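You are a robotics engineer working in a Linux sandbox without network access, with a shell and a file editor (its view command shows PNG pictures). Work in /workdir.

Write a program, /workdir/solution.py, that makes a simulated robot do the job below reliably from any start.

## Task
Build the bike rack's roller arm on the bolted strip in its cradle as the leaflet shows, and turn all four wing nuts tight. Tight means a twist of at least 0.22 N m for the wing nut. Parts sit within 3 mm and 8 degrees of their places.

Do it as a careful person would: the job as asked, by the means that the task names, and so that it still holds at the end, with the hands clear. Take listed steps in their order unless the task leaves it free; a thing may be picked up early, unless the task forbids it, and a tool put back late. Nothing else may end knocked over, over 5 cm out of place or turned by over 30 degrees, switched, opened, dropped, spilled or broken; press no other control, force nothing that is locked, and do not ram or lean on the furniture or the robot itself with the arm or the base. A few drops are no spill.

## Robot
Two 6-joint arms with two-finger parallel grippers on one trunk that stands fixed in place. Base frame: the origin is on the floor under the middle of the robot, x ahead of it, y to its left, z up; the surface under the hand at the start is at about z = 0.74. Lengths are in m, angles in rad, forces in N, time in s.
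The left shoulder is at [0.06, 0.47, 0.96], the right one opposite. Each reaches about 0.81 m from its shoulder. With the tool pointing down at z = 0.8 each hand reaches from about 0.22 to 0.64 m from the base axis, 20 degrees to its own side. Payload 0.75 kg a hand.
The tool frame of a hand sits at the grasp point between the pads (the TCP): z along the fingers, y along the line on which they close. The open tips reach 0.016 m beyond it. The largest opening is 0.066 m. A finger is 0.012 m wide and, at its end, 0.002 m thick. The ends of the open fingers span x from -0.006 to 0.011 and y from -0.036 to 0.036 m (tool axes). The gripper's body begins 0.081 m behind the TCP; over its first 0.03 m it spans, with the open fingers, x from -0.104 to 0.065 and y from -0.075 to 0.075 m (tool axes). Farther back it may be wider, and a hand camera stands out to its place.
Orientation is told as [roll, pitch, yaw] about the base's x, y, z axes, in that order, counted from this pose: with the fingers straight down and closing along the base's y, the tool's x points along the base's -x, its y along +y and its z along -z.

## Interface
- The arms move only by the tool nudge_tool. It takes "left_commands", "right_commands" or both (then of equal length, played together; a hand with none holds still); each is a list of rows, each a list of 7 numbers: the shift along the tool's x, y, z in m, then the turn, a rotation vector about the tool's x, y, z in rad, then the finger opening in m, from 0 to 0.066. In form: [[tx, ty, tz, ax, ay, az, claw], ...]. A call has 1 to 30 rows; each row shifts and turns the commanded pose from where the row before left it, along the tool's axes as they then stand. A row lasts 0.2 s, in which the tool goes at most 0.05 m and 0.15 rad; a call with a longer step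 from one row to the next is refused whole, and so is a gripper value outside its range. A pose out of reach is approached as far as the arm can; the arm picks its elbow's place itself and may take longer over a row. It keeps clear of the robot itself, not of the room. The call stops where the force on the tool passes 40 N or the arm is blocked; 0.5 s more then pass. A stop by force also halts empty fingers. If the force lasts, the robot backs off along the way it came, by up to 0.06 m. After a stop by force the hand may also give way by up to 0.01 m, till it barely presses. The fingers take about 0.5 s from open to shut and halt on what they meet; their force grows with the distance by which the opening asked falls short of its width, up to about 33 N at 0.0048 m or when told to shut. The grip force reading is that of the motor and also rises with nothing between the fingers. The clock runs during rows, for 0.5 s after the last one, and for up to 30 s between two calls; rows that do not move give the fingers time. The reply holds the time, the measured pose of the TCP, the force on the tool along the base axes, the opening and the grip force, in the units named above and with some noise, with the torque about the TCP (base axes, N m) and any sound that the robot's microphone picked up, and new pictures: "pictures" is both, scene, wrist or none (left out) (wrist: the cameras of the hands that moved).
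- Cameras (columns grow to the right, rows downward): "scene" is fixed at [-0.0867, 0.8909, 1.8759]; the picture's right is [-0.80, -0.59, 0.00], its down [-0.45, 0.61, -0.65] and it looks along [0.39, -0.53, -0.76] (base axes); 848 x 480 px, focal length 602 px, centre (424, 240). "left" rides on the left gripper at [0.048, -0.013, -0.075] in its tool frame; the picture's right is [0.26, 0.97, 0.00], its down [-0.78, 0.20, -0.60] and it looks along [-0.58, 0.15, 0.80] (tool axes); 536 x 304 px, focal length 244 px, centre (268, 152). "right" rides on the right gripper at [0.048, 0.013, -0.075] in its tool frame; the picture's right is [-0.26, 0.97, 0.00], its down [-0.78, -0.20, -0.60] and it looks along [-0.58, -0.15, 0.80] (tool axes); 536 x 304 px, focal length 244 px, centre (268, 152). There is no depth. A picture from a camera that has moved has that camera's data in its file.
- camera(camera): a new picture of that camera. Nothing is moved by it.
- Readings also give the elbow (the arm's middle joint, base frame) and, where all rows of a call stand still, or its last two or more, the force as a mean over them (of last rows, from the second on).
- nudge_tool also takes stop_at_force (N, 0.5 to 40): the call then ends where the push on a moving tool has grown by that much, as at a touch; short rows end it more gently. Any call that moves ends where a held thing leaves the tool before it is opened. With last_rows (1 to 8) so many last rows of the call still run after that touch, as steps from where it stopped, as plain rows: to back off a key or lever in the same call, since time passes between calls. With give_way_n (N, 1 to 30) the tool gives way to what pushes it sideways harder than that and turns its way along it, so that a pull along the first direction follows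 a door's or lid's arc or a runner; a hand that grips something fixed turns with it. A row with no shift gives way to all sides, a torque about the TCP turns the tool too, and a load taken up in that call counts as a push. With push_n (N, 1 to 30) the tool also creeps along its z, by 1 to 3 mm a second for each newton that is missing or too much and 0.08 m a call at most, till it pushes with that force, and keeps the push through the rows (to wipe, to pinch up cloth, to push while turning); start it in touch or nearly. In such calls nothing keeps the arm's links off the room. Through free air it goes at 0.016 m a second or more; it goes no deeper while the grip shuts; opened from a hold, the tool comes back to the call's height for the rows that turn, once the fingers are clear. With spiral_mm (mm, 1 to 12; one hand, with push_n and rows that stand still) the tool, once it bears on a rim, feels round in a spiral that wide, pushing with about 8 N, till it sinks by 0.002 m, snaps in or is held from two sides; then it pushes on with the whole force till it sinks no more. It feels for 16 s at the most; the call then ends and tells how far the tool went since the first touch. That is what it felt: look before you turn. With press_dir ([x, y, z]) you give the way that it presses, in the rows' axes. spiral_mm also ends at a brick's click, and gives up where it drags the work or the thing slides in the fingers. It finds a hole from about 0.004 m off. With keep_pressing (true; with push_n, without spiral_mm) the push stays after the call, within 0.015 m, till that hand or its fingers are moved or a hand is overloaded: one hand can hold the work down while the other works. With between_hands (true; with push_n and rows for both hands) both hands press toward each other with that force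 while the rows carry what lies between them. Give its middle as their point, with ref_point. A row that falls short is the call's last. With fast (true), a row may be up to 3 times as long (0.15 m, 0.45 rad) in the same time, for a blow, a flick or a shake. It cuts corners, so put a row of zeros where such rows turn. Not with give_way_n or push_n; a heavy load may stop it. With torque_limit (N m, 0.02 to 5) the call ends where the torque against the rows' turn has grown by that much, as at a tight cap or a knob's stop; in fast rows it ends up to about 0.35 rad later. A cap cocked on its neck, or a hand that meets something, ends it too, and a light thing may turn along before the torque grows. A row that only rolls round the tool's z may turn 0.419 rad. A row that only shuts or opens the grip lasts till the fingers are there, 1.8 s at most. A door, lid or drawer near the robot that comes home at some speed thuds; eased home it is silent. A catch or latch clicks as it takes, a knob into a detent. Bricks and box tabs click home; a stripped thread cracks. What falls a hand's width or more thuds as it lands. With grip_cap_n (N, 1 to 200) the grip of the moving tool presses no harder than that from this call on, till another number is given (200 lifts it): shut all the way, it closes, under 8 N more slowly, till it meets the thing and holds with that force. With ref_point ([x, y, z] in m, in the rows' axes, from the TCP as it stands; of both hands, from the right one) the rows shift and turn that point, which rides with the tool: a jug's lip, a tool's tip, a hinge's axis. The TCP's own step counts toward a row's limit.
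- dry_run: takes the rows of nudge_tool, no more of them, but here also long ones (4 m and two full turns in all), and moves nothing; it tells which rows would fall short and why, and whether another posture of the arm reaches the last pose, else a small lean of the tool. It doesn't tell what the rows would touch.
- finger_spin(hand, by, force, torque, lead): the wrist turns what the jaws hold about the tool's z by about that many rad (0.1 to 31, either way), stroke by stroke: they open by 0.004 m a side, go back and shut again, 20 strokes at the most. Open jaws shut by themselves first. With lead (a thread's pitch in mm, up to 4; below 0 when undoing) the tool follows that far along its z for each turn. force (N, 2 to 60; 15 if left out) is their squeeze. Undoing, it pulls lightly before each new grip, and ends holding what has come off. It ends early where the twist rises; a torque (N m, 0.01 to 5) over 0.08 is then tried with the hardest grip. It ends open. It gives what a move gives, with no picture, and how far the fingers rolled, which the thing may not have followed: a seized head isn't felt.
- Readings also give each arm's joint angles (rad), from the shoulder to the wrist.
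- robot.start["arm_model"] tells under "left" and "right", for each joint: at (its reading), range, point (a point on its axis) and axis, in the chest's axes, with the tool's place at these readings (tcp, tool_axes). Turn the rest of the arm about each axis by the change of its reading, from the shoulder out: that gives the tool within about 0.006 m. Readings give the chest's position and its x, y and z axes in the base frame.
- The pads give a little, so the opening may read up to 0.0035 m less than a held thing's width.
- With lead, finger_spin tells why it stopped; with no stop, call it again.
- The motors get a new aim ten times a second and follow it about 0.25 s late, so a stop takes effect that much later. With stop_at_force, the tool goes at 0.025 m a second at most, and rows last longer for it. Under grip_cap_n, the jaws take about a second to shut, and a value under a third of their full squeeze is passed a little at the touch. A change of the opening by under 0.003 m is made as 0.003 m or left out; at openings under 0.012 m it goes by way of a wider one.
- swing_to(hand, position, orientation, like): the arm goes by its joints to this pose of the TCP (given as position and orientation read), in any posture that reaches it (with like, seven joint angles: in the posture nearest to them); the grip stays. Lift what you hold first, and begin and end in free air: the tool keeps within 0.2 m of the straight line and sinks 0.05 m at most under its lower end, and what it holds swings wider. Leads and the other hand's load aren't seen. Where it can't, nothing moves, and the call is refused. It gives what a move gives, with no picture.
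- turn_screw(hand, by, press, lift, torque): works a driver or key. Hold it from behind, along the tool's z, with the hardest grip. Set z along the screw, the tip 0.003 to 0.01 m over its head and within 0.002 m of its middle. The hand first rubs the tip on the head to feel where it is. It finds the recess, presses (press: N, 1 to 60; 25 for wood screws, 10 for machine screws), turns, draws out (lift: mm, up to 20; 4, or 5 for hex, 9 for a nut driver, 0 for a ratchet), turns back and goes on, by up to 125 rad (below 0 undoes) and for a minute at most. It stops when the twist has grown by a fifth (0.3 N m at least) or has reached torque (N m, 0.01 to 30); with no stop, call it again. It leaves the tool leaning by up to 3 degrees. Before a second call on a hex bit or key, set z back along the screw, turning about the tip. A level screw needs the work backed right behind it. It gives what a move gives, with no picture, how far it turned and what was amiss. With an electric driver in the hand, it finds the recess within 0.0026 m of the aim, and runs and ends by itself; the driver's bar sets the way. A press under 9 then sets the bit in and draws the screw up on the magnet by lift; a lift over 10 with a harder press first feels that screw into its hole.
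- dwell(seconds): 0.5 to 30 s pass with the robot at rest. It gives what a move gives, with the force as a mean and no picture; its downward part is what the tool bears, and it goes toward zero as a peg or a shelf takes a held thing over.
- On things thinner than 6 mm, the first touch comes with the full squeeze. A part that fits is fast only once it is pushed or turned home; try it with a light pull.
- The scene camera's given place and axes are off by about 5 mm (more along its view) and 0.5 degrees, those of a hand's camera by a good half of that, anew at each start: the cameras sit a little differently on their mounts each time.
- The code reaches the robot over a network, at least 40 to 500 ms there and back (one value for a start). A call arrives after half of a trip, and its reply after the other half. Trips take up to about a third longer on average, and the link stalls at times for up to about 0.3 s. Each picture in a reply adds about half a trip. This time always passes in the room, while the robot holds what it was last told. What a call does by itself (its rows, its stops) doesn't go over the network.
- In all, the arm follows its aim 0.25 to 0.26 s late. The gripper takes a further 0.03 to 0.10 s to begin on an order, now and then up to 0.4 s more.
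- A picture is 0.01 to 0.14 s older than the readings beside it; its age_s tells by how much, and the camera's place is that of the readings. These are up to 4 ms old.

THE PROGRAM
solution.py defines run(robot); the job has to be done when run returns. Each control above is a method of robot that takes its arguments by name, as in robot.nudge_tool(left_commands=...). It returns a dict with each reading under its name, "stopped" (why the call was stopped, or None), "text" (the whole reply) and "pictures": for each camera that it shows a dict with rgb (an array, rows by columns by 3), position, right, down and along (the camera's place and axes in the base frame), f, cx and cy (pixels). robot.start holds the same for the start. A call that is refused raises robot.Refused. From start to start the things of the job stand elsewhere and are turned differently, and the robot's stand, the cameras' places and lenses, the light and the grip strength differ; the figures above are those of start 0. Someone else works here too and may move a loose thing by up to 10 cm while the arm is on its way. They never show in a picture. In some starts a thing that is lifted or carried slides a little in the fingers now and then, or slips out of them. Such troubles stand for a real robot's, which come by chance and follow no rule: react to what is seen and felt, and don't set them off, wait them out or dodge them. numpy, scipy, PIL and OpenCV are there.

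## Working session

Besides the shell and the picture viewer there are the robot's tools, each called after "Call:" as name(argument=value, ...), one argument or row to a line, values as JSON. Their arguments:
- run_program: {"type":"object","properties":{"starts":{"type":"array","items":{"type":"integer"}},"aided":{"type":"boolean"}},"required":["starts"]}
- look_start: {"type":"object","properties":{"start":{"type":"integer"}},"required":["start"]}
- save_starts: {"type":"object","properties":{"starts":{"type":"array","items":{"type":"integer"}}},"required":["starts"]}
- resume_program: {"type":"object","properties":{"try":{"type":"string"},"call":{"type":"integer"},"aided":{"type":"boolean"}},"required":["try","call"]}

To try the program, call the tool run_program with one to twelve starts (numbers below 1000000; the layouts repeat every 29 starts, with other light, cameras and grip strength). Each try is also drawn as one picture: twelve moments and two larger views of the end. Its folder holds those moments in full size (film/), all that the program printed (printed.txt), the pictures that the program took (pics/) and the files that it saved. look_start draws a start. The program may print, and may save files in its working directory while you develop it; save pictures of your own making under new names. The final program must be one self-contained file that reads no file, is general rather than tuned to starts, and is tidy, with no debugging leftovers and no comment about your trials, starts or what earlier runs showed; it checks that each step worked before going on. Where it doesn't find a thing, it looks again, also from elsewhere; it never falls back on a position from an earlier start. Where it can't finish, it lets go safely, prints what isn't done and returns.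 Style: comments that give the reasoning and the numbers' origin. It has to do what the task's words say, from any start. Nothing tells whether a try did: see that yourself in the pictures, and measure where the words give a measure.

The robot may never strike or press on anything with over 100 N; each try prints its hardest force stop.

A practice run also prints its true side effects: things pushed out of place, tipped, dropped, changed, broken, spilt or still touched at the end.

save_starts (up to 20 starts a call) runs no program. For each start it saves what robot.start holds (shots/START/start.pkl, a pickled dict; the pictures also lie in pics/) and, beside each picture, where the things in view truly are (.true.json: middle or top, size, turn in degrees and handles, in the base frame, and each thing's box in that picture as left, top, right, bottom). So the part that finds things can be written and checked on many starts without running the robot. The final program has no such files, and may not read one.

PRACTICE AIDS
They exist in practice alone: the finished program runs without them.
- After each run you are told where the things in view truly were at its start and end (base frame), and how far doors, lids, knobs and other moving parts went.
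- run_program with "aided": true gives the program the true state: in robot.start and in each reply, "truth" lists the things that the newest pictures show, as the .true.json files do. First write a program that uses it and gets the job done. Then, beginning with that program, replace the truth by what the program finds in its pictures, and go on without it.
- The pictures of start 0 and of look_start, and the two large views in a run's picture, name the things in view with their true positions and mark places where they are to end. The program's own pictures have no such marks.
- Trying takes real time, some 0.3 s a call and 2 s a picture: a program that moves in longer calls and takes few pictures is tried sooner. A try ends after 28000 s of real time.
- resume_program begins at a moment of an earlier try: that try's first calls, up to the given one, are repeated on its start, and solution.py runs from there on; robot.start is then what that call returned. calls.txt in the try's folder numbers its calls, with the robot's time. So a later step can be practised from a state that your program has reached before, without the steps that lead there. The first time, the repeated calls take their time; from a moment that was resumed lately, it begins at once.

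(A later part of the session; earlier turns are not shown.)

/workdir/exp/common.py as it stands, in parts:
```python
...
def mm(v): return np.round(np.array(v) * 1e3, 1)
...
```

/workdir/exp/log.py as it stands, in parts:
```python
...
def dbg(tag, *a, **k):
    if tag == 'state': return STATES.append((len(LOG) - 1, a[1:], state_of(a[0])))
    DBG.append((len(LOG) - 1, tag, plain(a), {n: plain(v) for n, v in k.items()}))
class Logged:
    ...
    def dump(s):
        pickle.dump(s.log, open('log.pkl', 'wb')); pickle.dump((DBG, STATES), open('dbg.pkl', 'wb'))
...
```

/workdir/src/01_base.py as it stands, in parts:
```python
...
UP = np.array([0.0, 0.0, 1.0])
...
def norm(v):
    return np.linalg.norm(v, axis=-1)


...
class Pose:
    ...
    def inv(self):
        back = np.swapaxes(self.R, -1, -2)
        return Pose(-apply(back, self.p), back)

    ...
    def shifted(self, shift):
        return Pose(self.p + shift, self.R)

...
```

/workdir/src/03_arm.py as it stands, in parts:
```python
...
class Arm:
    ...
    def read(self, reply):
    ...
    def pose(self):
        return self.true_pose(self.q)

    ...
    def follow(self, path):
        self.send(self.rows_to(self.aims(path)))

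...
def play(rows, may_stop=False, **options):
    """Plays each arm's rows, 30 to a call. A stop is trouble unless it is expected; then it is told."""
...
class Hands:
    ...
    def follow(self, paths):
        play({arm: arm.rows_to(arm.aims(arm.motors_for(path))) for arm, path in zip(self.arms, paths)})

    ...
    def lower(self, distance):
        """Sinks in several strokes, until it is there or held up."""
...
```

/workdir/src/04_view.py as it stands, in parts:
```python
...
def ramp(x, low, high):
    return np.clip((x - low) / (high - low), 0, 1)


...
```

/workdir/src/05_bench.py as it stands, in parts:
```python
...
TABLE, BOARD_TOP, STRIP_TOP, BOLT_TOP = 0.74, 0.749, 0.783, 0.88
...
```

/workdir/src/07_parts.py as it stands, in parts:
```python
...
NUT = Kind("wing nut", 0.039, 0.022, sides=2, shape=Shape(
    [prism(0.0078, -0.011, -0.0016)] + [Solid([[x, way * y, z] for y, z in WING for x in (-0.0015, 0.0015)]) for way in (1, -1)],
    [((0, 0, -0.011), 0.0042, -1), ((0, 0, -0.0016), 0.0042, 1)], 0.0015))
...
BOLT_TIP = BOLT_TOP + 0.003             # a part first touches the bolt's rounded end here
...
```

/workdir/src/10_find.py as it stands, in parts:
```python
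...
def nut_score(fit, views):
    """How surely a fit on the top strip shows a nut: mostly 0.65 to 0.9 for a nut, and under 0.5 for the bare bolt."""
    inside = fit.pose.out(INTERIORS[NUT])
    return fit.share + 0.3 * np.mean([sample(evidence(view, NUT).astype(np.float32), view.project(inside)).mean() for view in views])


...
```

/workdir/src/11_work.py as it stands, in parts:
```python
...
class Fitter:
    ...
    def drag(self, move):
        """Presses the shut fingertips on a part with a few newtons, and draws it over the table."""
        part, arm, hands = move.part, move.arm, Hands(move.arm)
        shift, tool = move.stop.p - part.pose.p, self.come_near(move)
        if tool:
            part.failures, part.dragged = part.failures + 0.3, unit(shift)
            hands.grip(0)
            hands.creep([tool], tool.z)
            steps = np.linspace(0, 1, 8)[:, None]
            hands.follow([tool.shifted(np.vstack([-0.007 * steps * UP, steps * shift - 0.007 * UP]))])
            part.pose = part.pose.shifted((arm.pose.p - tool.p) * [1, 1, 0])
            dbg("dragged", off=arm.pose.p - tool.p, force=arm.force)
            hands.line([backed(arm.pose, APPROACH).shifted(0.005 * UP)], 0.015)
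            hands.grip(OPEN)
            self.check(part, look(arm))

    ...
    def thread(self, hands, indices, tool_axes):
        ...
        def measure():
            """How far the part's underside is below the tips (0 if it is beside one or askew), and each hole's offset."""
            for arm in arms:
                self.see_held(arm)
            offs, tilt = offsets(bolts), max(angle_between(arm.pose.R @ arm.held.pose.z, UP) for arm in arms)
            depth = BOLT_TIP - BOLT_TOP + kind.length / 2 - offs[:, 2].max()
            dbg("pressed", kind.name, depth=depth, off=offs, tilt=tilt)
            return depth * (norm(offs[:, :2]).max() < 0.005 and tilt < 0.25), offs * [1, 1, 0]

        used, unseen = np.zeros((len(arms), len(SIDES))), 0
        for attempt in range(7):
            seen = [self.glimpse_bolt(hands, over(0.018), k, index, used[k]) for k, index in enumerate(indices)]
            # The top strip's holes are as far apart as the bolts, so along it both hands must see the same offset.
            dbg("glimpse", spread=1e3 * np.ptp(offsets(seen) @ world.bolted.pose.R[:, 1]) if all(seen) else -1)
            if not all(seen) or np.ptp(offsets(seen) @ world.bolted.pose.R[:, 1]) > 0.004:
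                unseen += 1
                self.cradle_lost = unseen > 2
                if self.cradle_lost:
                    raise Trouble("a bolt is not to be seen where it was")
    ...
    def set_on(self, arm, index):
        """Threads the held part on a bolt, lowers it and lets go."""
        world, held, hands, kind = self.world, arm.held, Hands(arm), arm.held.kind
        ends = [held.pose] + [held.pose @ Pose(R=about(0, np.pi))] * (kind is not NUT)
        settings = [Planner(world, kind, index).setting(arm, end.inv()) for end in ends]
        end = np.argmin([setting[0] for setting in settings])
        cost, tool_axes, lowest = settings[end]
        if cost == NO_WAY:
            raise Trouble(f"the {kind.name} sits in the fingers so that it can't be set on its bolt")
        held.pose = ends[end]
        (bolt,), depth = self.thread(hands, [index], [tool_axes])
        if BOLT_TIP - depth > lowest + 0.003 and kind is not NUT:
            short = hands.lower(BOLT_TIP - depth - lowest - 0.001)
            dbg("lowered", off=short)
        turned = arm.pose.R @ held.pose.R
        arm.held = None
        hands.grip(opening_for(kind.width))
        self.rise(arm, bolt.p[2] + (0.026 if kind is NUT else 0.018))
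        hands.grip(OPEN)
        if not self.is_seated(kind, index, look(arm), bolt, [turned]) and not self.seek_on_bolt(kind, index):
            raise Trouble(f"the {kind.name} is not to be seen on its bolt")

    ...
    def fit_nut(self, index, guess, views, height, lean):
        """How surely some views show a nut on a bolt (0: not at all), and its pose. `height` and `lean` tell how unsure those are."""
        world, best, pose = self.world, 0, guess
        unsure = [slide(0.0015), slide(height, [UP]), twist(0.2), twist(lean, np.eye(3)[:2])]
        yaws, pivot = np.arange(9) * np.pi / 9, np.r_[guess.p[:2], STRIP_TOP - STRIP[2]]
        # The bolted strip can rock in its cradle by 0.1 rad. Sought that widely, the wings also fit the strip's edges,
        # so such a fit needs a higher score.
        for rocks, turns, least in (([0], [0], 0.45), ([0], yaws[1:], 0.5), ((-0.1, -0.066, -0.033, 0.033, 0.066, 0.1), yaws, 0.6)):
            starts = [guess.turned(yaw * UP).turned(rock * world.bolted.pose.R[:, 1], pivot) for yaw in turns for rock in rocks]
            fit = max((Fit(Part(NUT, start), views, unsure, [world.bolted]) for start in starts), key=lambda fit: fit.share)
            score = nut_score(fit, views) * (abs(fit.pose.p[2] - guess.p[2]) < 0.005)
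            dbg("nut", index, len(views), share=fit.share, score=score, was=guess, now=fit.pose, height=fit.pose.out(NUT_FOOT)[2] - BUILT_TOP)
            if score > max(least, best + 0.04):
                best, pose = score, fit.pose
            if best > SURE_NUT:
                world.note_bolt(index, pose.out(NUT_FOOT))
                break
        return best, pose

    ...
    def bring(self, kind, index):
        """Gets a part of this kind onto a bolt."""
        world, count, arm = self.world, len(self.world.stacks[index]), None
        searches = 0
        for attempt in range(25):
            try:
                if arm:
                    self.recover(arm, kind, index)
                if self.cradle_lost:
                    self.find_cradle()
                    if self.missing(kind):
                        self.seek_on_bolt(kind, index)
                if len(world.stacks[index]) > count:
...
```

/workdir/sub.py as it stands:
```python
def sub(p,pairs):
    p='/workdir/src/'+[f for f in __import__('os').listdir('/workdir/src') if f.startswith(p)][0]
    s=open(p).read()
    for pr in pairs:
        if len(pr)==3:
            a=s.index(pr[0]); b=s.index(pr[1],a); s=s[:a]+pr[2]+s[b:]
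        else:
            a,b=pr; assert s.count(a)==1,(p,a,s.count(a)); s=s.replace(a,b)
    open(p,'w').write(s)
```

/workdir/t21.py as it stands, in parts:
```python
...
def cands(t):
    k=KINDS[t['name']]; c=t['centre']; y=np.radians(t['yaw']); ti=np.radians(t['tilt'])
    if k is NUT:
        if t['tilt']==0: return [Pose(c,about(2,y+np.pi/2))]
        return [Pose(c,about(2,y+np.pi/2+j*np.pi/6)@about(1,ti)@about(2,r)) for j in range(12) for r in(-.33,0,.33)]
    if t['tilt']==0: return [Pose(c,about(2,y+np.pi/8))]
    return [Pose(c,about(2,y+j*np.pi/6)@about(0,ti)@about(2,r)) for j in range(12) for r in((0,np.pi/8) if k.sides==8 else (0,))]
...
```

```bash
cd /workdir && cat src/10_find.py; cat exp/common.py exp/full.py; grep -n "\.doubt\b\|\.off\b" src/*.py
```

```text
# ---------------------------------------------------------------- finding things

def evidence(view, kind):
    """How much each pixel looks like this kind of part. The limits are those of the parts' tints against the
    table's in many pictures: nylon and steel are grey, plywood is striped, the roller yellower, the pulley red."""
    if kind is PULLEY:
        return ramp(-view.green, 0.1, 0.25)
    if kind is ROLLER:
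        return ramp(view.green, 0.003, 0.022) * ramp(-view.blue, -0.3, -0.18)
    texture = blur(norm(np.dstack(np.gradient(np.log(blur(view.rgb, 0.5).mean(2) + 6)))), 1.5)
    busy = ramp(texture / np.percentile(texture[view.free > 0], 30), 1.9, 4.8)
    if kind is WASHER:
        return ramp(view.light, 0.1, 0.35) * ramp(view.blue, 0.38, 0.5) * ramp(-view.blue, -0.85, -0.75)
    if kind is NUT:
        return np.maximum(busy, ramp(view.light, 0.1, 0.35)) * ramp(view.blue, 0.2, 0.4) * ramp(-view.blue, -0.85, -0.74)
    return busy * ramp(-view.blue, -0.5, -0.38) * ramp(view.green, -0.08, -0.04)


def interior(kind):
    """Points that fill a part, short of its faces."""
    points = np.random.default_rng(0).uniform(-1, 1, (6000, 3)) * np.abs(kind.shape.corners).max(0)
    return points[np.min([solid.gap(points) for solid in kind.shape.solids], 0) < -0.0008][:60]


INTERIORS = {kind: interior(kind) for kind in GRASPS}
LETTERING = [(x, y, 0.76) for x in (-0.037, -0.021) for y in (0.032, 0.107)]        # white on the cradle, like a washer or a nut
SURE_NUT = 0.64         # a bare bolt with a loose nut against it scores up to 0.6


def nut_score(fit, views):
    """How surely a fit on the top strip shows a nut: mostly 0.65 to 0.9 for a nut, and under 0.5 for the bare bolt."""
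    inside = fit.pose.out(INTERIORS[NUT])
    return fit.share + 0.3 * np.mean([sample(evidence(view, NUT).astype(np.float32), view.project(inside)).mean() for view in views])


def usual_turns(kind):
    """The axes with which a part is mostly met."""
    if kind is NUT:
        # Upright or on its head; on a wing's edge; on the side of its hub and one wing; on its hub and both wing tips, also over an edge.
        return [yaw @ about(1, tilt) for yaw in YAWS[:6] for tilt in (0, np.pi)] + [
            yaw @ about(1, tilt) @ about(2, roll) for yaw in YAWS
            for tilt, roll in ((0.8, np.pi / 2), (np.pi / 2, -0.33), (np.pi / 2, 0.33), (2.04, 0), (2.4, 0))]
    # On its end; on its side or rim; leaning on a peg or on an edge.
    leaning = [yaw @ about(1, 0.35) for yaw in YAWS[::2] if kind in (SHORT, PULLEY, WASHER)]
    return [YAWS[0]] + [yaw @ about(0, np.pi / 2) for yaw in YAWS[:6]] + leaning


# Against a peg or across an edge, a nut may lie in any way.
ODD_TURNS = [yaw @ about(1, tilt) @ about(2, roll) for tilt in (0.45, 0.95, 1.5, 2.1, 2.7) for roll in (-0.8, 0, 0.8, np.pi / 2) for yaw in YAWS]


class Search:
    """Finds loose parts in some views: first by their colours, where all views agree, then by their edges.
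    It covers the table and the boards or, with `raised`, the shelves."""

    def __init__(self, world, views, raised=False):
        self.world, self.views, self.raised = world, views, raised
        self.evidence = functools.cache(lambda view, kind: (evidence(view, kind) * self.unlike[view]).astype(np.float32))
        fixed = [body for body in world.bodies() if body not in world.boards + world.loose]
        self.work = [world.top_strip, world.bolted] + sum(world.stacks, [])
        self.open, self.unlike = {}, dict.fromkeys(views, 1)
        for view in views:
            covered = np.any([view.covers(body) for body in fixed], 0)
            # The boards' own edges and pegs would pass for parts.
            plates, pegs = (np.any([view.outline(board.pose.out(solid.corners)) for board in world.boards
                                    for solid in board.shape.solids[which]], 0) for which in (slice(1), slice(1, None)))
            doubtful = (grown(plates, 3) & grown(~plates, 3)) | grown(pegs, 1)
            self.open[view] = view.free * ~grown(covered, 3) * np.where(doubtful, 0.1, 1).astype(np.float32)
            for shelf, solid in world.shelves() if raised else ():
                self.open_shelf(view, shelf, solid, fixed)
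            self.open[view][view.outline(world.cradle.pose.out(LETTERING))] = 0

    def open_shelf(self, view, shelf, solid, fixed):
        """Adds the bare top of a shelf to what a view shows. There, only what differs from the shelf counts."""
        corners = shelf.pose.out(solid.corners)
        top = corners[:, 2].max()
        face = view.outline(corners[corners[:, 2] > corners[:, 2].mean()]) & (view.free > 0)
        points = view.at_height(np.argwhere(face)[:, ::-1], top + 0.001)
        face[face] = ~np.any([body.hides(view.camera.p, points) for body in fixed], 0)
        face = ~grown(~face, 3)
        self.open[view][face] = 1
        tints = np.dstack([2 * view.blue, view.light])
        own = blur(tints * face[..., None], 30) / (blur(face, 30)[..., None] + 1e-6)
        self.unlike[view] = np.where(face, ramp(blur(norm(tints - own), 1), 0.15, 0.4), self.unlike[view])

    def agreement(self, kind, points, views):
        """The mean evidence for points; near views count most, and what few views see counts less."""
        total = weights = 0
        for view in views:
            uv = view.project(points)
            weight = sample(self.open[view], uv) * np.minimum((0.33 / norm(points - view.camera.p)) ** 3, 1.5)
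            total, weights = total + weight * sample(self.evidence(view, kind), uv), weights + weight
        return total / (weights + 0.15)

    def spots(self, kind, middle, reach):
        """Places that may hold such a part, the likeliest first."""
        step = 0.004
        cells = np.stack(np.meshgrid(*[np.arange(-r, r, step) for r in reach], 0.0, indexing="ij"), -1)[:, :, 0] + [*middle[:2], 0]
        floor = self.world.floor(cells + UP) if self.raised else (TABLE + BOARD_TOP) / 2
        cells[..., 2] = floor + (0.0085 if kind is NUT else 0.0125 if kind.length < 0.02 else 0.0175)
        score = self.agreement(kind, cells, self.views) * (self.world.on_shelf(cells) if self.raised else 1)
        score = blur(score, 0.2 * kind.width / step)
        # The table begins 0.25 m in front of the cradle; what lies on the floor beyond it is of no account.
        score[self.world.cradle.pose.into(cells)[..., 0] < -0.235] = 0
        peaks = (score > 0.2) & (score >= cv2.dilate(score, np.ones((7, 7), np.uint8)))
        return cells[peaks][np.argsort(-score[peaks])]

    def nearest(self, point, count=5):
        """The nearest views that show a place well or, failing two of those, at all."""
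        shown = {view: sample(self.open[view], view.project(point + 0.01 * CORNERS)).mean() for view in self.views}
        least = 0.5 if sum(share > 0.5 for share in shown.values()) > 1 else 0.2
        return sorted((view for view in self.views if shown[view] > least), key=lambda view: norm(view.camera.p - point))[:count]

    def judge(self, kind, fit, views):
        """From 0 to 1: edges along the contour, the right colour inside, and resting on something."""
        colour = self.agreement(kind, fit.pose.out(INTERIORS[kind]), views).mean()
        skin = fit.pose.out(kind.skin)
        under = (skin[:, 2] - self.world.floor(skin)).min()
        return fit.share * ramp(colour, 0.15, 0.65) ** 0.5 * (1 - 0.5 * ramp(-under, 0.002, 0.008) - 0.5 * ramp(under, 0.009, 0.02))

    def best_of(self, kind, poses, views, others, tilt):
        """The part that best explains the views, from these first guesses; `tilt` tells how unsure they are."""
        shifts = np.array([[x, y, 0] for x in np.linspace(-1, 1, 9) for y in np.linspace(-1, 1, 9)]) * 0.45 * kind.shape.radius
        starts = []
        for pose in poses:
            fill = self.agreement(kind, pose.out(INTERIORS[kind][:40]) + shifts[:, None], views).mean(1)
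            # Standing up is the commonest pose, and the one that shows the least of a nut.
            starts.append((fill.max() + 0.2 * (pose.z[2] > 0.99), pose.shifted(shifts[fill.argmax()])))
        starts.sort(key=lambda start: -start[0])
        # What is mostly hidden would fit too easily.
        whole = min(len(kind.shape.contour(poses[0].into(views[0].camera.p))), 160)
        score = lambda fit: self.judge(kind, fit, views) * min(fit.count / (0.8 * whole), 1)
        unsure = [slide(0.004), slide(0.017 * tilt, [UP]), twist(0.16), twist(tilt, np.eye(3)[:2])]
        fits = [Fit(Part(kind, pose), views, unsure, others, 1000, 1) for _, pose in starts[:30 if kind is NUT else 7]]
        fits = [Fit(Part(kind, fit.pose), views, [0.6 * way for way in unsure], others, 500, 2) for fit in sorted(fits, key=score)[-4:]]
        best = max(fits, key=score)
        part = Part(kind, best.pose)
        part.score, part.views = score(best), views
        return part

    def part_at(self, kind, spot, others):
        """The part of this kind that best explains the views round a spot."""
        views, foot = self.nearest(spot), np.r_[spot[:2], self.world.floor(spot)]
        if not views:
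            return None
        others = [other for other in [*others, *self.work] if any(other.hides(view.camera.p, spot + 0.04 * CORNERS).any() for view in views)
                  or norm(other.pose.p - spot) < 0.1]
        poses = [resting(kind, foot, turned) for turned in usual_turns(kind)]
        poses += [poses[0].shifted(COLLAR * UP)] * (kind in (WASHER, PULLEY))           # on a peg's collar
        part = self.best_of(kind, poses, views, others, 0.12)
        if kind is NUT and 0.2 < part.score < 0.5 and not self.raised:
            odd = self.best_of(kind, [resting(kind, foot * [1, 1, 0] + (TABLE + 0.003) * UP, turned) for turned in ODD_TURNS], views, others, 0.2)
            part = odd if odd.score > part.score + 0.08 else part
        return part

    def parts(self, wanted, middle, reach, known=()):
        """Up to the wanted number of each kind. Those that are easiest to tell come first; each then hides what is behind it."""
        found = []
        for kinds in ((PULLEY,), (WASHER,), (ROLLER, LONG, SHORT), (NUT,)):
            taken, rivals = list(known) + found, []
            for kind in kinds:
                spots = [spot for spot in self.spots(kind, middle, reach) if all(part.gap(spot[None], 1)[0] > 0.003 for part in taken)]
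                rivals += [self.part_at(kind, spot, taken) for spot in spots[:2 * wanted[kind] + 4 if wanted[kind] else 0]]
            for part in sorted(filter(None, rivals), key=lambda part: -part.score):
                inside = part.pose.out(INTERIORS[part.kind])
                apart = all((other.gap(inside, 1) < 0).mean() < 0.1 and norm(other.pose.p - part.pose.p) > 0.015 for other in list(known) + found)
                if part.score > 0.3 and apart and sum(other.kind is part.kind for other in found) < wanted[part.kind]:
                    found.append(part)
        return found


def find_leaflet(world, views):
    """The leaflet's stand, from its white face against the table in front of it and beside it."""
    white = [blur(ramp(view.light, 0.1, 0.35) * ramp(view.blue, 0.3, 0.45), 2) for view in views]
    face = [[0.52 * h, y, TABLE + h] for h in (0.012, 0.05, 0.1) for y in np.linspace(-0.2, 0.2, 7)]
    ground = [[-0.012, y, TABLE] for y in np.linspace(-0.2, 0.2, 7)] + [[0.52 * h, y, TABLE + h] for h in (0.012, 0.05, 0.1) for y in (-0.225, 0.225)]

    def contrast(places):
        points = Pose(places * [1, 1, 0], about(2, places[:, 2])).out(face + ground)
        total = weights = 0
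        for view, image in zip(views, white):
            uv = view.project(points)
            total, weights = total + sample(image * view.free, uv), weights + sample(view.free, uv)
        mean = total / (weights + 0.3)
        return mean[:, :len(face)].mean(1) - mean[:, len(face):].mean(1)

    place = world.bench.places[CRADLE] + [0.25, 0, 0]
    for span in ([0.15, 0.4, 0.45], [0.03, 0.05, 0.1]):
        places = place + np.stack(np.meshgrid(*[np.linspace(-s, s, 17) for s in span]), -1).reshape(-1, 3)
        score = contrast(places)
        place = places[score.argmax()]
    if score.max() < 0.25:
        raise Trouble("the leaflet is not to be seen")
    return Body(LEAFLET_SHAPE, Pose(place * [1, 1, 0], about(2, place[2])))


def look_pose(arm, target, facing, distance, tilt, lowest=0.925):
    """A tool pose that shows a point clear of the fingers, which is 19 degrees from the middle of the picture.
    The tool leans outward as far as its reach needs; unless told otherwise, it stays above the bolts."""
    ray = arm.mount.R @ unit([0, -0.336, 1])
    outward = np.cross(unit((target - arm.shoulder) * [1, 1, 0]), UP)
    for lean in np.arange(0, 0.7, 0.05):
        tool = turn(lean * outward) @ about(2, facing) @ about(1, -tilt) @ TOOL_DOWN
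        pose = Pose(target - tool @ (distance * ray + arm.mount.p), tool)
        if arm.room(pose) > 0.02 and pose.p[2] > lowest:
            return pose
    return None


def survey(arms, offset):
    """Calibrates both arms on the fixtures, and gives the world with the views that were taken of it.
    `offset` shifts all viewpoints sideways."""
    bench, views = Bench(arms), []

    def visit(arm, poses):
        taken = []
        for pose in filter(None, poses):
            arm.swing(pose.shifted([0, offset * arm.sign, 0]))
            taken.append(look(arm))
        arm.swing(parking(arm))
        return taken

    for arm in arms:
        arm.error = np.zeros(len(ERROR_SIZE))
        arm.swing(parking(arm))
    # Nothing is known yet, so the first looks are from over the leaflet's height. Their many wrist poses tell its offsets apart.
    for arm in arms:
        own = visit(arm, [Pose((x, arm.sign * y, 1.05), about(2, arm.sign * facing) @ about(1, -tilt) @ TOOL_DOWN)
                          for x, y, facing, tilt in ((0.3, 0.22, 0, 0), (0.42, 0.22, 0, 0), (0.46, 0.42, 0, 0.2),
                                                     (0.33, 0.48, -0.9, 0), (0.45, 0.45, -1.57, 0), (0.4, 0.2, 1.2, 0))])
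        bench.mounts[arm] = fit_mount(arm, own)
        bench.rough_wrist(arm, own)
        views += own
    bench.locate(views)
    bench.adjust(views, (10, 6, 3, 2))
    # Closer looks at each peg board and at each half of the cradle, placed from the cradle's middle.
    for arm in arms:
        views += visit(arm, [look_pose(arm, np.r_[bench.places[CRADLE, :2] + (x, arm.sign * y), 0.755], arm.sign * facing, 0.29, tilt)
                             for x, y, facing, tilt in ((-0.165, 0.39, 0, 0), (-0.025, 0.39, 0, 0), (0.115, 0.39, 0, 0),
                                                        (0.05, 0.48, -1.5, 0), (-0.05, 0.27, -1.5, 0), (-0.1, 0.36, 1.0, 0.2),
                                                        (0.02, 0.22, 0, -0.15), (0.03, 0.16, -0.8, 0.1), (0.02, 0.03, -0.4, 0.2))])
    bench.adjust(views, (5, 3, 2))
    # The long edges have brought both arms into one frame. Only now can the strips' ends be trusted, one seen by each arm.
    bench.locate(views)
    bench.ends = True
    if not any(bench.adjust(views, (10, 6, 3, 2)) > 0.8 and bench.ends_fit(views) for _ in range(3)):
        raise Trouble("the pictures do not agree on where the fixtures are")
    world = World(arms, bench)
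    world.others.append(find_leaflet(world, views))
    return world, views
NAMED = {k.name: k for k in GRASPS}
def state_of(w):
    P = lambda p: (p.kind.name, p.pose.p, p.pose.R, p.failures, p.turns, p.stops)
    return dict(cradle=(w.cradle.pose.p, w.cradle.pose.R), places=w.bench.places.copy(), bleed=w.bench.bleed.copy(), errors=[a.error.copy() for a in w.arms], loose=[P(p) for p in w.loose],
                stacks=[[P(p) for p in s] for s in w.stacks], top=(w.top_strip.pose.p, w.top_strip.pose.R), leaflet=(w.others[1].pose.p, w.others[1].pose.R),
                strip_on=w.strip_on, opening=[a.opening for a in w.arms], mounts=[(a.mount.p, a.mount.R) for a in w.arms],
                held=[P(a.held) if a.held and hasattr(a.held, 'kind') else None for a in w.arms])
def world_of(S, arms):
    def P(t):
        p = Part(NAMED[t[0]], Pose(t[1], t[2])); p.failures = t[3]; p.turns, p.stops = t[4:] if len(t) > 4 else (0, 0); return p
    for a, e, o, m, h in zip(arms, S['errors'], S['opening'], S['mounts'], S['held']): a.error = e; a.opening = o; a.mount = Pose(*m); a.held = P(h) if h else None
    B = Bench(arms); B.ends = True; B.places = S['places']; B.bleed = S['bleed']; w = World(arms, B)
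    w.loose = [P(t) for t in S['loose']]; w.stacks = [[P(t) for t in s] for s in S['stacks']]
    w.top_strip.pose = Pose(*S['top']); w.others.append(Body(LEAFLET_SHAPE, Pose(*S['leaflet']))); w.strip_on = S['strip_on']
    if 'cradle' in S: w.cradle.pose = w.bolted.pose = Pose(*S['cradle'])
    return w
def restore(robot, run, call):
    """call: index in that run's own log"""
    S = [s for c, _, s in pickle.load(open('/workdir/runs/%s/dbg.pkl' % run, 'rb'))[1] if c == call or call < 0][-1]
    st = pickle.load(open('/workdir/runs/%s/log.pkl' % run, 'rb'))[0][2]
    now = robot.start; robot.start = st
    arms = [Arm(robot, s) for s in ('left', 'right')]; robot.start = now
    for a in arms: a.read(now)
    return world_of(S, arms)
def mm(v): return np.round(np.array(v) * 1e3, 1)
def resumed(robot, prefix):
    """the world of the original run (prefix*) that this resumed run goes on from"""
    import glob
    for d in sorted(glob.glob('/workdir/runs/%s*' % prefix)):
        times = {int(l.split()[0]): float(l.split()[1]) for l in open(d + '/calls.txt')}
        for c, name, _ in pickle.load(open(d + '/dbg.pkl', 'rb'))[1]:
            if abs(times.get(c, -9) - robot.start['time_s']) < .11: return restore(robot, d.split('/')[-1], c)
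def main(robot): _run(robot)
src/06_fit.py:75:        self.pose, self.share, self.count, self.doubt = body.pose, 0.0, 0, unsure.T @ unsure
src/06_fit.py:104:            self.doubt = unsure.T @ np.linalg.inv(matrix[best]) @ unsure
src/06_fit.py:106:        self.off = norm(amounts)
src/09_plan.py:182:        style, cost = self.grasps.style[index], cost + self.doubt(part, len(cost))
src/09_plan.py:219:        cost += self.doubt(part, len(cost))
src/09_plan.py:259:            cost = cost[few] + self.crowding(arm, nut, tools[few], WING_WIDTH) + self.doubt(nut, len(few))
src/09_plan.py:276:        for way, doubt in zip(ways, self.doubt(part, len(ways))) if len(tools.p) else ():
```

```bash
cd /workdir && python3 - <<'E'
from sub import sub
sub('06',[("self.pose, self.share, self.count, self.doubt = body.pose, 0.0, 0, unsure.T @ unsure","self.pose, self.share, self.count = body.pose, 0.0, 0"),
("            self.doubt = unsure.T @ np.linalg.inv(matrix[best]) @ unsure\n",""),
("        self.off = norm(amounts)\n","")])
sub('11',[("""            depth = BOLT_TIP - BOLT_TOP + kind.length / 2 - offs[:, 2].max()
            dbg("pressed", kind.name, depth=depth, off=offs, tilt=tilt)
            return depth * (norm(offs[:, :2]).max() < 0.005 and tilt < 0.25), offs * [1, 1, 0]
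""","""            depth, aside = BOLT_TIP - BOLT_TOP + kind.length / 2 - offs[:, 2].max(), norm(offs[:, :2]).max()
            dbg("pressed", kind.name, depth=depth, off=offs, tilt=tilt)
            # A nut has under 2 mm of play. One that seems farther off may hang on the tip's flank, and must be deeper to count.
            depth -= 0.0022 * ramp(aside, 0.002, 0.003) * (kind is NUT)
            return depth * (aside < 0.005 and tilt < 0.25), offs * [1, 1, 0]
"""),
("for attempt in range(7):","for _ in range(7):"),
("for attempt in range(25):","for _ in range(25):"),
("""            short = hands.lower(BOLT_TIP - depth - lowest - 0.001)
            dbg("lowered", off=short)
""","""            hands.lower(BOLT_TIP - depth - lowest - 0.001)
"""),
("""        # The bolted strip can rock in its cradle by 0.1 rad. Sought that widely, the wings also fit the strip's edges,
        # so such a fit needs a higher score.
""","""        # The bolted strip can rock in its cradle by 0.1 rad, which moves a nut by 13 mm. Sought that widely,
        # the wings also fit the strip's edges, so such a fit needs a higher score.
"""),
("score = nut_score(fit, views) * (abs(fit.pose.p[2] - guess.p[2]) < 0.005)",
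 "off = fit.pose.p - guess.p\n            score = nut_score(fit, views) * (abs(off[2]) < 0.005 and norm(off[:2]) < 0.015)"),
("""            steps = np.linspace(0, 1, 8)[:, None]
            hands.follow([tool.shifted(np.vstack([-0.007 * steps * UP, steps * shift - 0.007 * UP]))])
""","""            # The fingertips may bear on the part already; in free air, the joints' friction reads as up to 5 N.
            steps, sink = np.linspace(0, 1, 8)[:, None], 0.007 * ramp(-arm.force[2], -14, -5) * UP
            hands.follow([tool.shifted(np.vstack([-steps * sink, steps * shift - sink]))])
"""),
])
E
for m in black autopep8 yapf pyflakes pycodestyle pylint; do python3 -c "import $m" 2>/dev/null && echo have $m; done
cat src/*.py | grep -v '^\s*dbg(' > /tmp/f.py; awk 'length>120' /tmp/f.py | wc -l; awk 'length>130' /tmp/f.py | wc -l;  awk 'length>140' /tmp/f.py | wc -l; python3 --version
```

```text
128
57
18
Python 3.13.15
```

```bash
cd /workdir && cat > wrap.py <<'E'
# one-off: wraps long code lines at bracket level, reflows long comments and docstrings
import tokenize,io,glob,ast,textwrap,re
W=120
def once(src,skip):
    lines=src.split('\n'); toks=list(tokenize.generate_tokens(io.StringIO(src).readline))
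    for n,l in enumerate(lines,1):
        if len(l)<=W or l.lstrip().startswith('dbg(') or l in skip: continue
        stack=[]; cands=[]; prev=None; fs=0
        for t in toks:
            if t.start[0]>n: break
            if t.type==tokenize.FSTRING_START: fs+=1
            if t.start[0]==n and stack and not (fs and t.type!=tokenize.FSTRING_START) and prev and prev.end[0]==n:
                pri=None
                if t.string in('for',) : pri=0
                elif t.string in('if','else','or','and'): pri=1
                elif prev.string==',': pri=1.5
                elif t.string in('+','-','&','|') and t.start[1]>prev.end[1] and prev.string not in ('=','*','/',',','in','or','and','<','>','if','else'): pri=2
                elif t.string in('*','/','@') and t.start[1]>prev.end[1] and prev.string!=',': pri=3
                if pri is not None:
                    ind=stack[-1]+1; a=l[:prev.end[1]]; b=' '*ind+l[t.start[1]:]
                    if len(a)<=W and len(b)<=W and len(a.strip())>12: cands.append((len(stack)*2+pri+0.01*abs(len(a)-len(b))+(3 if len(b.strip())<12 else 0),a,b))
            if t.type==tokenize.FSTRING_END: fs-=1
            if t.type==tokenize.OP and not fs:
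                if t.string in '([{': stack.append(t.start[1])
                elif t.string in ')]}': stack.pop()
            prev=t
        if not cands: skip.add(l); continue
        _,a,b=min(cands); lines[n-1:n]=[a,b]; return '\n'.join(lines)
    return None
for f in sorted(glob.glob('src/*.py')):
    s=o=open(f).read(); skip=set()
    while (t:=once(s,skip)): s=t
    assert ast.dump(ast.parse(s))==ast.dump(ast.parse(o)); open(f+'.new','w').write(s)
E
python3 wrap.py; for f in src/*.py; do diff $f $f.new | grep '^>' | cut -c3-; done | grep -v '^\s*$' | head -220
```

```text
        grid = np.stack(np.meshgrid(*[np.linspace(a, b, int((b - a) / spacing) + 2) for a, b in zip(low, high)]),
                        -1).reshape(-1, 3)
    ring = heading((np.arange(sides) + 0.5) * 2 * np.pi
                   / sides) * radius / np.cos(np.pi / sides) ** (1 if sides < 12 else 0.5)
        return (tool,
                np.stack([base[..., 2], base[..., 1], base[..., 1], fore[..., 0], rolled[..., 1], hand[..., 0]], -2),
        commands = {arm.side + "_commands": np.array(own + arm.still(count - len(own)))[k:k + 30].tolist()
                    for arm, own in rows.items()}
        return [Pose(goal.p + way * stretch, goal.R if turn_too else pose.R)
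                for goal, pose, way in zip(goals, (a, b), (-1, 1))]
        count = 1 + int(max(max(norm(goal.p - here.p) / step, norm(turn_vector(goal.R @ here.R.T)) / 0.11)
                            for here, goal in pairs))
            self.line([aim.shifted(-way * (0.4 * ahead if ahead > 0.005 else 0))
                       for aim, way in zip(aims, ways)], 0.008)
            uv, across, step = find_edges(view, -image, view.tool.out(local), normal @ view.tool.R.T,
                                          along @ view.tool.R.T, reach, fingers=True)
            found.append(np.c_[np.full(count, fixture), np.full(count, kind == "plate"),
                               local[good], uv[good], across[good]])
        grid = np.stack(np.meshgrid(np.arange(0.24, 0.72, 0.008), arm.sign * np.arange(-0.2, 0.7, 0.008), 0.75),
                        -1).reshape(-1, 3)
            layers = [np.dstack([blur(v.slate() * v.free, sigma) / (blur(v.free, sigma) + 1e-3), v.free])
                      for v in views]
                             options=dict(initial_simplex=start + sigma / 160 * np.eye(4, 3),
                                          xatol=1e-3, fatol=1e-4)).x)
    [prism(0.0078, -0.011, -0.0016)] + [Solid([[x, way * y, z] for y, z in WING for x in (-0.0015, 0.0015)])
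                                        for way in (1, -1)],
    return Solid(np.vstack([radius * ring + (0, y, z)
                            for radius, z in ((0.0039, foot), (0.0039, 0), (0.0031, 0.0016))]))
    return [box(*np.c_[centre - half, centre + half])
            for owner, kind, centre, half in BLOCKS if owner == fixture and kind in kinds]
BOLTED_SHAPE = Shape(fixture_shape(CRADLE, ["strip"]) + [prism(0.004, STRIP_TOP, BOLT_TIP, 12, (0, y))
                                                         for y in BOLT_Y], spacing=0.006)
LEAFLET_SHAPE = Shape([Solid([[x, y, z] for x, z in ((0, TABLE), (0.135, 1.0), (0.2, TABLE)) for y in (-0.21, 0.21)])],
                      spacing=0.008)
STAND_SHAPE = Shape([box((-0.3, 0.195), (-0.62, 0.62), (0.7, 0.84))] + [prism(0.09, 0.84, 1.0, 12, (0.06, y))
                                                                        for y in (-0.47, 0.47)], spacing=1)
    body = np.vstack([solid.skin(0.011) for solid in (rail, bracket, camera)]
                     + [prism(0.042, -0.23, -0.11, 12).skin(0.025)])
        found = [self.bolted, self.cradle, self.rest,
                 self.top_strip] + self.boards + self.others + self.loose + sum(self.stacks, [])
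            self.move_cradle(point - known, (known - point)[0] / (2 * BOLT_Y[index])
                             if index in STRIP_ENDS else 0, known)
        return [(body, body.shape.solids[0]) for body in tops] + [(self.cradle, solid)
                                                                  for solid in self.cradle.shape.solids]
        tips = tools.out([[x, way * (opening / 2 + y), 0.016] for x in (-0.0016, 0.008)
                          for y in (0, 0.0028) for way in (1, -1)])
        gaps = self.clearance(arm, poses, arm.width, arm.held,
                              also=[Body(HAND_BULK, other.pose) for other in self.arms if other is not arm])
            across[:, 1] = np.maximum(across[:, 1] - pull * np.sin(np.linspace(0, np.pi, len(across))) ** 0.7,
                                      JOINT_LOW[1])
    stops = [resting(kind, foot, about(2, yaw) @ turned)
             for foot in world.free_spots(0.05) for yaw in np.arange(8) * np.pi / 4]
            holds = [(upper, PAD_X, 0.002, 0.0), (upper, PAD_X, 0.008, 0.15),
                     (upper, PAD_X, 0.012, 0.7), (end - 0.008, PAD_X, 0.008, 0.35)]
        lean, height, x, z, cost = np.array([(a, *hold) for a in np.radians(np.arange(-120, 121, 7.5))
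                                             for hold in holds]).T
        cost = table_cost(arm, tools) + self.grasps.cost[index] + (wing_cost(pose.inv() @ tools)
                                                                   if self.kind is NUT else 300 * short)
        cost = reach_cost(arm, tools.shifted(-0.008 * UP),
                          0.045) + 0.35 * lean_of(tools) ** 2 + 4 * np.maximum(sight + 0.35, 0)
            gap = np.minimum(world.clearance(arm, down, opening_for(kind.width)),
                             world.clearance(arm, down, kind.width))
                    best = Move(cost[k] + crowded + self.style_cost(arm, style[k]),
                                part, arm, part.pose.inv() @ tools[k], self.kind.width)
        return min((cost + self.least_cost(arm)[self.grasps.style[index]]).min(initial=NO_WAY)
                   for arm, index, _, cost in options)
                total = total[batch] + 0.5 * self.crowding(arm, Part(kind, pose),
                                                           down_tools[batch].shifted(0.002 * UP), kind.width)
            cost = RESCUE + table_cost(arm,
                                       tools) + 250 * np.maximum(0.004 - pad_margin(tools.inv().out([point])[:, 0]), 0)
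            tools = tools[np.minimum(world.clearance(arm, backed(tools, 0.04), opening_for(0)),
                                     world.clearance(arm, tools, 0, but=[part])) > 0.002]
            room = np.array([min(body.gap(corners + step + 0.001 * UP, 0.04).min() for body in world.bodies([part]))
                             for step in steps])
        return np.maximum(busy, ramp(view.light, 0.1, 0.35)) * ramp(view.blue, 0.2, 0.4) * ramp(-view.blue,
                                                                                                -0.85, -0.74)
LETTERING = [(x, y, 0.76) for x in (-0.037, -0.021)
             for y in (0.032, 0.107)]        # white on the cradle, like a washer or a nut
    return fit.share + 0.3 * np.mean([sample(evidence(view, NUT).astype(np.float32), view.project(inside)).mean()
                                      for view in views])
ODD_TURNS = [yaw @ about(1, tilt) @ about(2, roll) for tilt in (0.45, 0.95, 1.5, 2.1, 2.7)
             for roll in (-0.8, 0, 0.8, np.pi / 2) for yaw in YAWS]
        self.evidence = functools.cache(lambda view,
                                        kind: (evidence(view, kind) * self.unlike[view]).astype(np.float32))
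        cells = np.stack(np.meshgrid(*[np.arange(-r, r, step) for r in reach], 0.0, indexing="ij"),
                         -1)[:, :, 0] + [*middle[:2], 0]
        return sorted((view for view in self.views if shown[view] > least),
                      key=lambda view: norm(view.camera.p - point))[:count]
        return fit.share * ramp(colour, 0.15, 0.65) ** 0.5 * (1 - 0.5 * ramp(-under, 0.002, 0.008)
                                                              - 0.5 * ramp(under, 0.009, 0.02))
        shifts = np.array([[x, y, 0] for x in np.linspace(-1, 1, 9)
                           for y in np.linspace(-1, 1, 9)]) * 0.45 * kind.shape.radius
        fits = [Fit(Part(kind, fit.pose), views, [0.6 * way for way in unsure], others, 500, 2)
                for fit in sorted(fits, key=score)[-4:]]
        others = [other for other in [*others, *self.work]
                  if any(other.hides(view.camera.p, spot + 0.04 * CORNERS).any() for view in views)
            odd = self.best_of(kind, [resting(kind, foot * [1, 1, 0] + (TABLE + 0.003) * UP, turned)
                                      for turned in ODD_TURNS], views, others, 0.2)
                spots = [spot for spot in self.spots(kind, middle, reach)
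                         if all(part.gap(spot[None], 1)[0] > 0.003 for part in taken)]
                rivals += [self.part_at(kind, spot, taken)
                           for spot in spots[:2 * wanted[kind] + 4 if wanted[kind] else 0]]
                apart = all((other.gap(inside, 1) < 0).mean() < 0.1 and norm(other.pose.p - part.pose.p) > 0.015
                            for other in list(known) + found)
                                                     (0.33, 0.48, -0.9, 0),
                                                     (0.45, 0.45, -1.57, 0), (0.4, 0.2, 1.2, 0))])
        views += visit(arm, [look_pose(arm, np.r_[bench.places[CRADLE, :2] + (x, arm.sign * y), 0.755],
                                       arm.sign * facing, 0.29, tilt)
                                                        (0.05, 0.48, -1.5, 0), (-0.05, 0.27, -1.5, 0),
                                                        (-0.1, 0.36, 1.0, 0.2),
                                                        (0.02, 0.22, 0, -0.15), (0.03, 0.16, -0.8, 0.1),
                                                        (0.02, 0.03, -0.4, 0.2))])
    return Pose(pose.p, axes(np.sign(pose.z[2] + 1e-9) * UP, pose.R[:, 1])
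                if abs(pose.R[2, 1]) < 0.9 else axes(UP, np.cross(UP, pose.R[:, 0])))
            poses = (look_pose(arm, point, facing, distance + more, tilt, lowest=0.82)
                     for more in np.arange(0, 0.13, 0.03))
        found = [part for raised in (False, True)
                 for part in Search(world, views, raised).parts(wanted, middle, reach, world.loose)]
                sights = [(middle + (x, arm.sign * y, 0.755), -0.6 * arm.sign * ((k + round_number) % 3), 0)
                          for k, y in enumerate((0.56, 0.44, 0.32, 0.2, 0.06))
            arm, [(pose.p + (x, arm.sign * y, 0), facing * arm.sign, 0.1)
                  for x, y, facing in ((-0.03, 0.3, 0), (0.03, 0.24, -1.2), (0, 0.07, 0))], 0.3)]
        pale = mosaic(views, View.pale,
                      pose.p[2] + STRIP[2] / 2) * (beyond(last, STRIP) < 0.14) * (beyond(other, STRIP) > 0.005)
        stacked = [Solid(frame.into(part.pose.out(solid.corners)))
                   for part in sum(world.stacks, []) for solid in part.shape.solids]
        fits = [Fit(Body(marks, frame @ Pose((0, y, 0))), views, [slide(0.002)], [world.top_strip], 100, 2)
                for y in np.arange(-0.06, 0.061, 0.006)]
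            unsure = [slide(0.003 * size, [y, z]), slide(0.0015 * size, [x]),
                      twist(0.1 * size, [y]), twist(0.015, [x, z])]
            fit = Fit(Body(BOLT_ENDS[self.world.strip_on], pose), [view],
                      [slide(size), slide(0.3 * size, [UP])], self.hiding(view), 200, 2)
        ends = sorted((fit_end(guess.shifted([x, y, 0]), 0.0017) for x in steps for y in steps),
                      key=lambda end: -end[0])
        sites = [self.fit_site(index, view, Pose((*pose.p[:2], guess.p[2]), guess.R), 0.0012)
                 for pose in [guess] + [end[1] for end in ends[:4]]]
        points = (self.world.bolt(index).p - depths[:, None, None] * UP
                  + 0.008 * heading(np.arange(6) * np.pi / 3)).reshape(-1, 3)
        score = np.array([self.bolt_in_sight(arm, tools[which].shifted(side), index)
                          for side in SIDES]) - 2 * norm(SIDES) - used
            score[(holder.room(aside) < -0.03)
                  | (world.clearance(holder, aside, holder.width, holder.held, carried) < 0.005)] -= 10
            return [upright(Pose(bolt.p + shift + (BOLT_TIP - BOLT_TOP + height + kind.length / 2) * UP,
                                 turned @ arm.held.pose.R))
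            fits = [self.fit_site(index, self.see_held(arm, 0.4), bolt, 0.0006)
                    for arm, index, bolt in zip(arms, indices, bolts)]
        for rocks, turns, least in (([0], [0], 0.45), ([0], yaws[1:], 0.5),
                                    ((-0.1, -0.066, -0.033, 0.033, 0.066, 0.1), yaws, 0.6)):
            starts = [guess.turned(yaw * UP).turned(rock * world.bolted.pose.R[:, 1], pivot)
                      for yaw in turns for rock in rocks]
            fit = max((Fit(Part(NUT, start), views, unsure, [world.bolted]) for start in starts),
                      key=lambda fit: fit.share)
            fit = max((Fit(Part(kind, start), [view], unsure, world.stacks[index] + [world.bolted])
                       for start in starts), key=lambda fit: fit.share)
        tool = world.on_floor(resting(kind, stop.p * [1, 1, 0] + TABLE * UP, tool.R @ held.pose.R)
                              @ held.pose.inv(), opening)[0]
        (-0.014, 0.004, 0.024, 0.045, 0.07, 0.1), np.radians(np.arange(-50, 51, 10)),
                                                                    np.radians(np.arange(-15, 16, 5)), (-1, 1)))
            + 0.5 * along ** 2 + 12 * across ** 2 + 6 * np.abs(inward - 0.01)
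            + np.where(arm.room(backed(lying[0], APPROACH)) > 0, 0, NO_WAY)
            + 3 * np.maximum(angle_between(camera.p, UP) - 0.5, 0)
            + 5 * np.maximum(np.abs(hole[:, 1] / hole[:, 2]) - 0.45, 0))
        for poses in (lying[-1][k].shifted(np.arange(0, 0.15, 0.02)[:, None] * UP),
                      backed(lying[0][k], [0.02, APPROACH]),
                      lying[0][k].toward(lying[-1][k], np.linspace(0, 1, 6)),
                      built[k].shifted(np.arange(0, 0.05, 0.02)[:, None] * UP)):
    first, second = sorted(zip(world.arms, STRIP_ENDS),
                           key=lambda own: norm(own[0].shoulder - strip_end(here, own[1]).p))
    places = [(0, here)] + [(0.5 + 3 * slide, here.shifted([-0.005, -first[0].sign * slide,
                                                            0]).turned(-share * turn_vector(here.R)[2] * UP))
        if place is here or min(body.gap(place.out(skin), 0.01).min()
                                for body in world.bodies([world.top_strip, world.rest])) > 0.004:
            near, near_grasp = strip_grasp(world, *first, [here, place],
                                           best[0] - cost - far) if far_grasp else (NO_WAY, None)
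        shifts = np.array([0 * UP, 0.015 * UP, level,
                           level + 0.02 * UP + (world.bolted.pose.p - place.p) * [0.4, 0, 0]])
                bolts, depth = self.thread(hands, list(STRIP_ENDS),
                                           [world.bolted.pose.R @ arm.held.pose.R.T for arm in world.arms])
        if not is_down(look(arm)) and not any(map(is_down, self.tour(arm, [(bolt.p, facing * arm.sign, 0.15)
                                                                           for facing in (0, -1.2)], 0.15))):
            if joint_room((arm.motors_for(backed(Pose(point, axes(z, [0, 1, 0])), [0, LIFT])))
                          * [1, 1, 1, 1, 1, 0]).min() > 0.02:
        score, pose = self.fit_nut(index, guess, views, 0.002 if len(views) > 1
                                   else 0.0003, 0.12 if nut.turns < 1 else 0.03)
```

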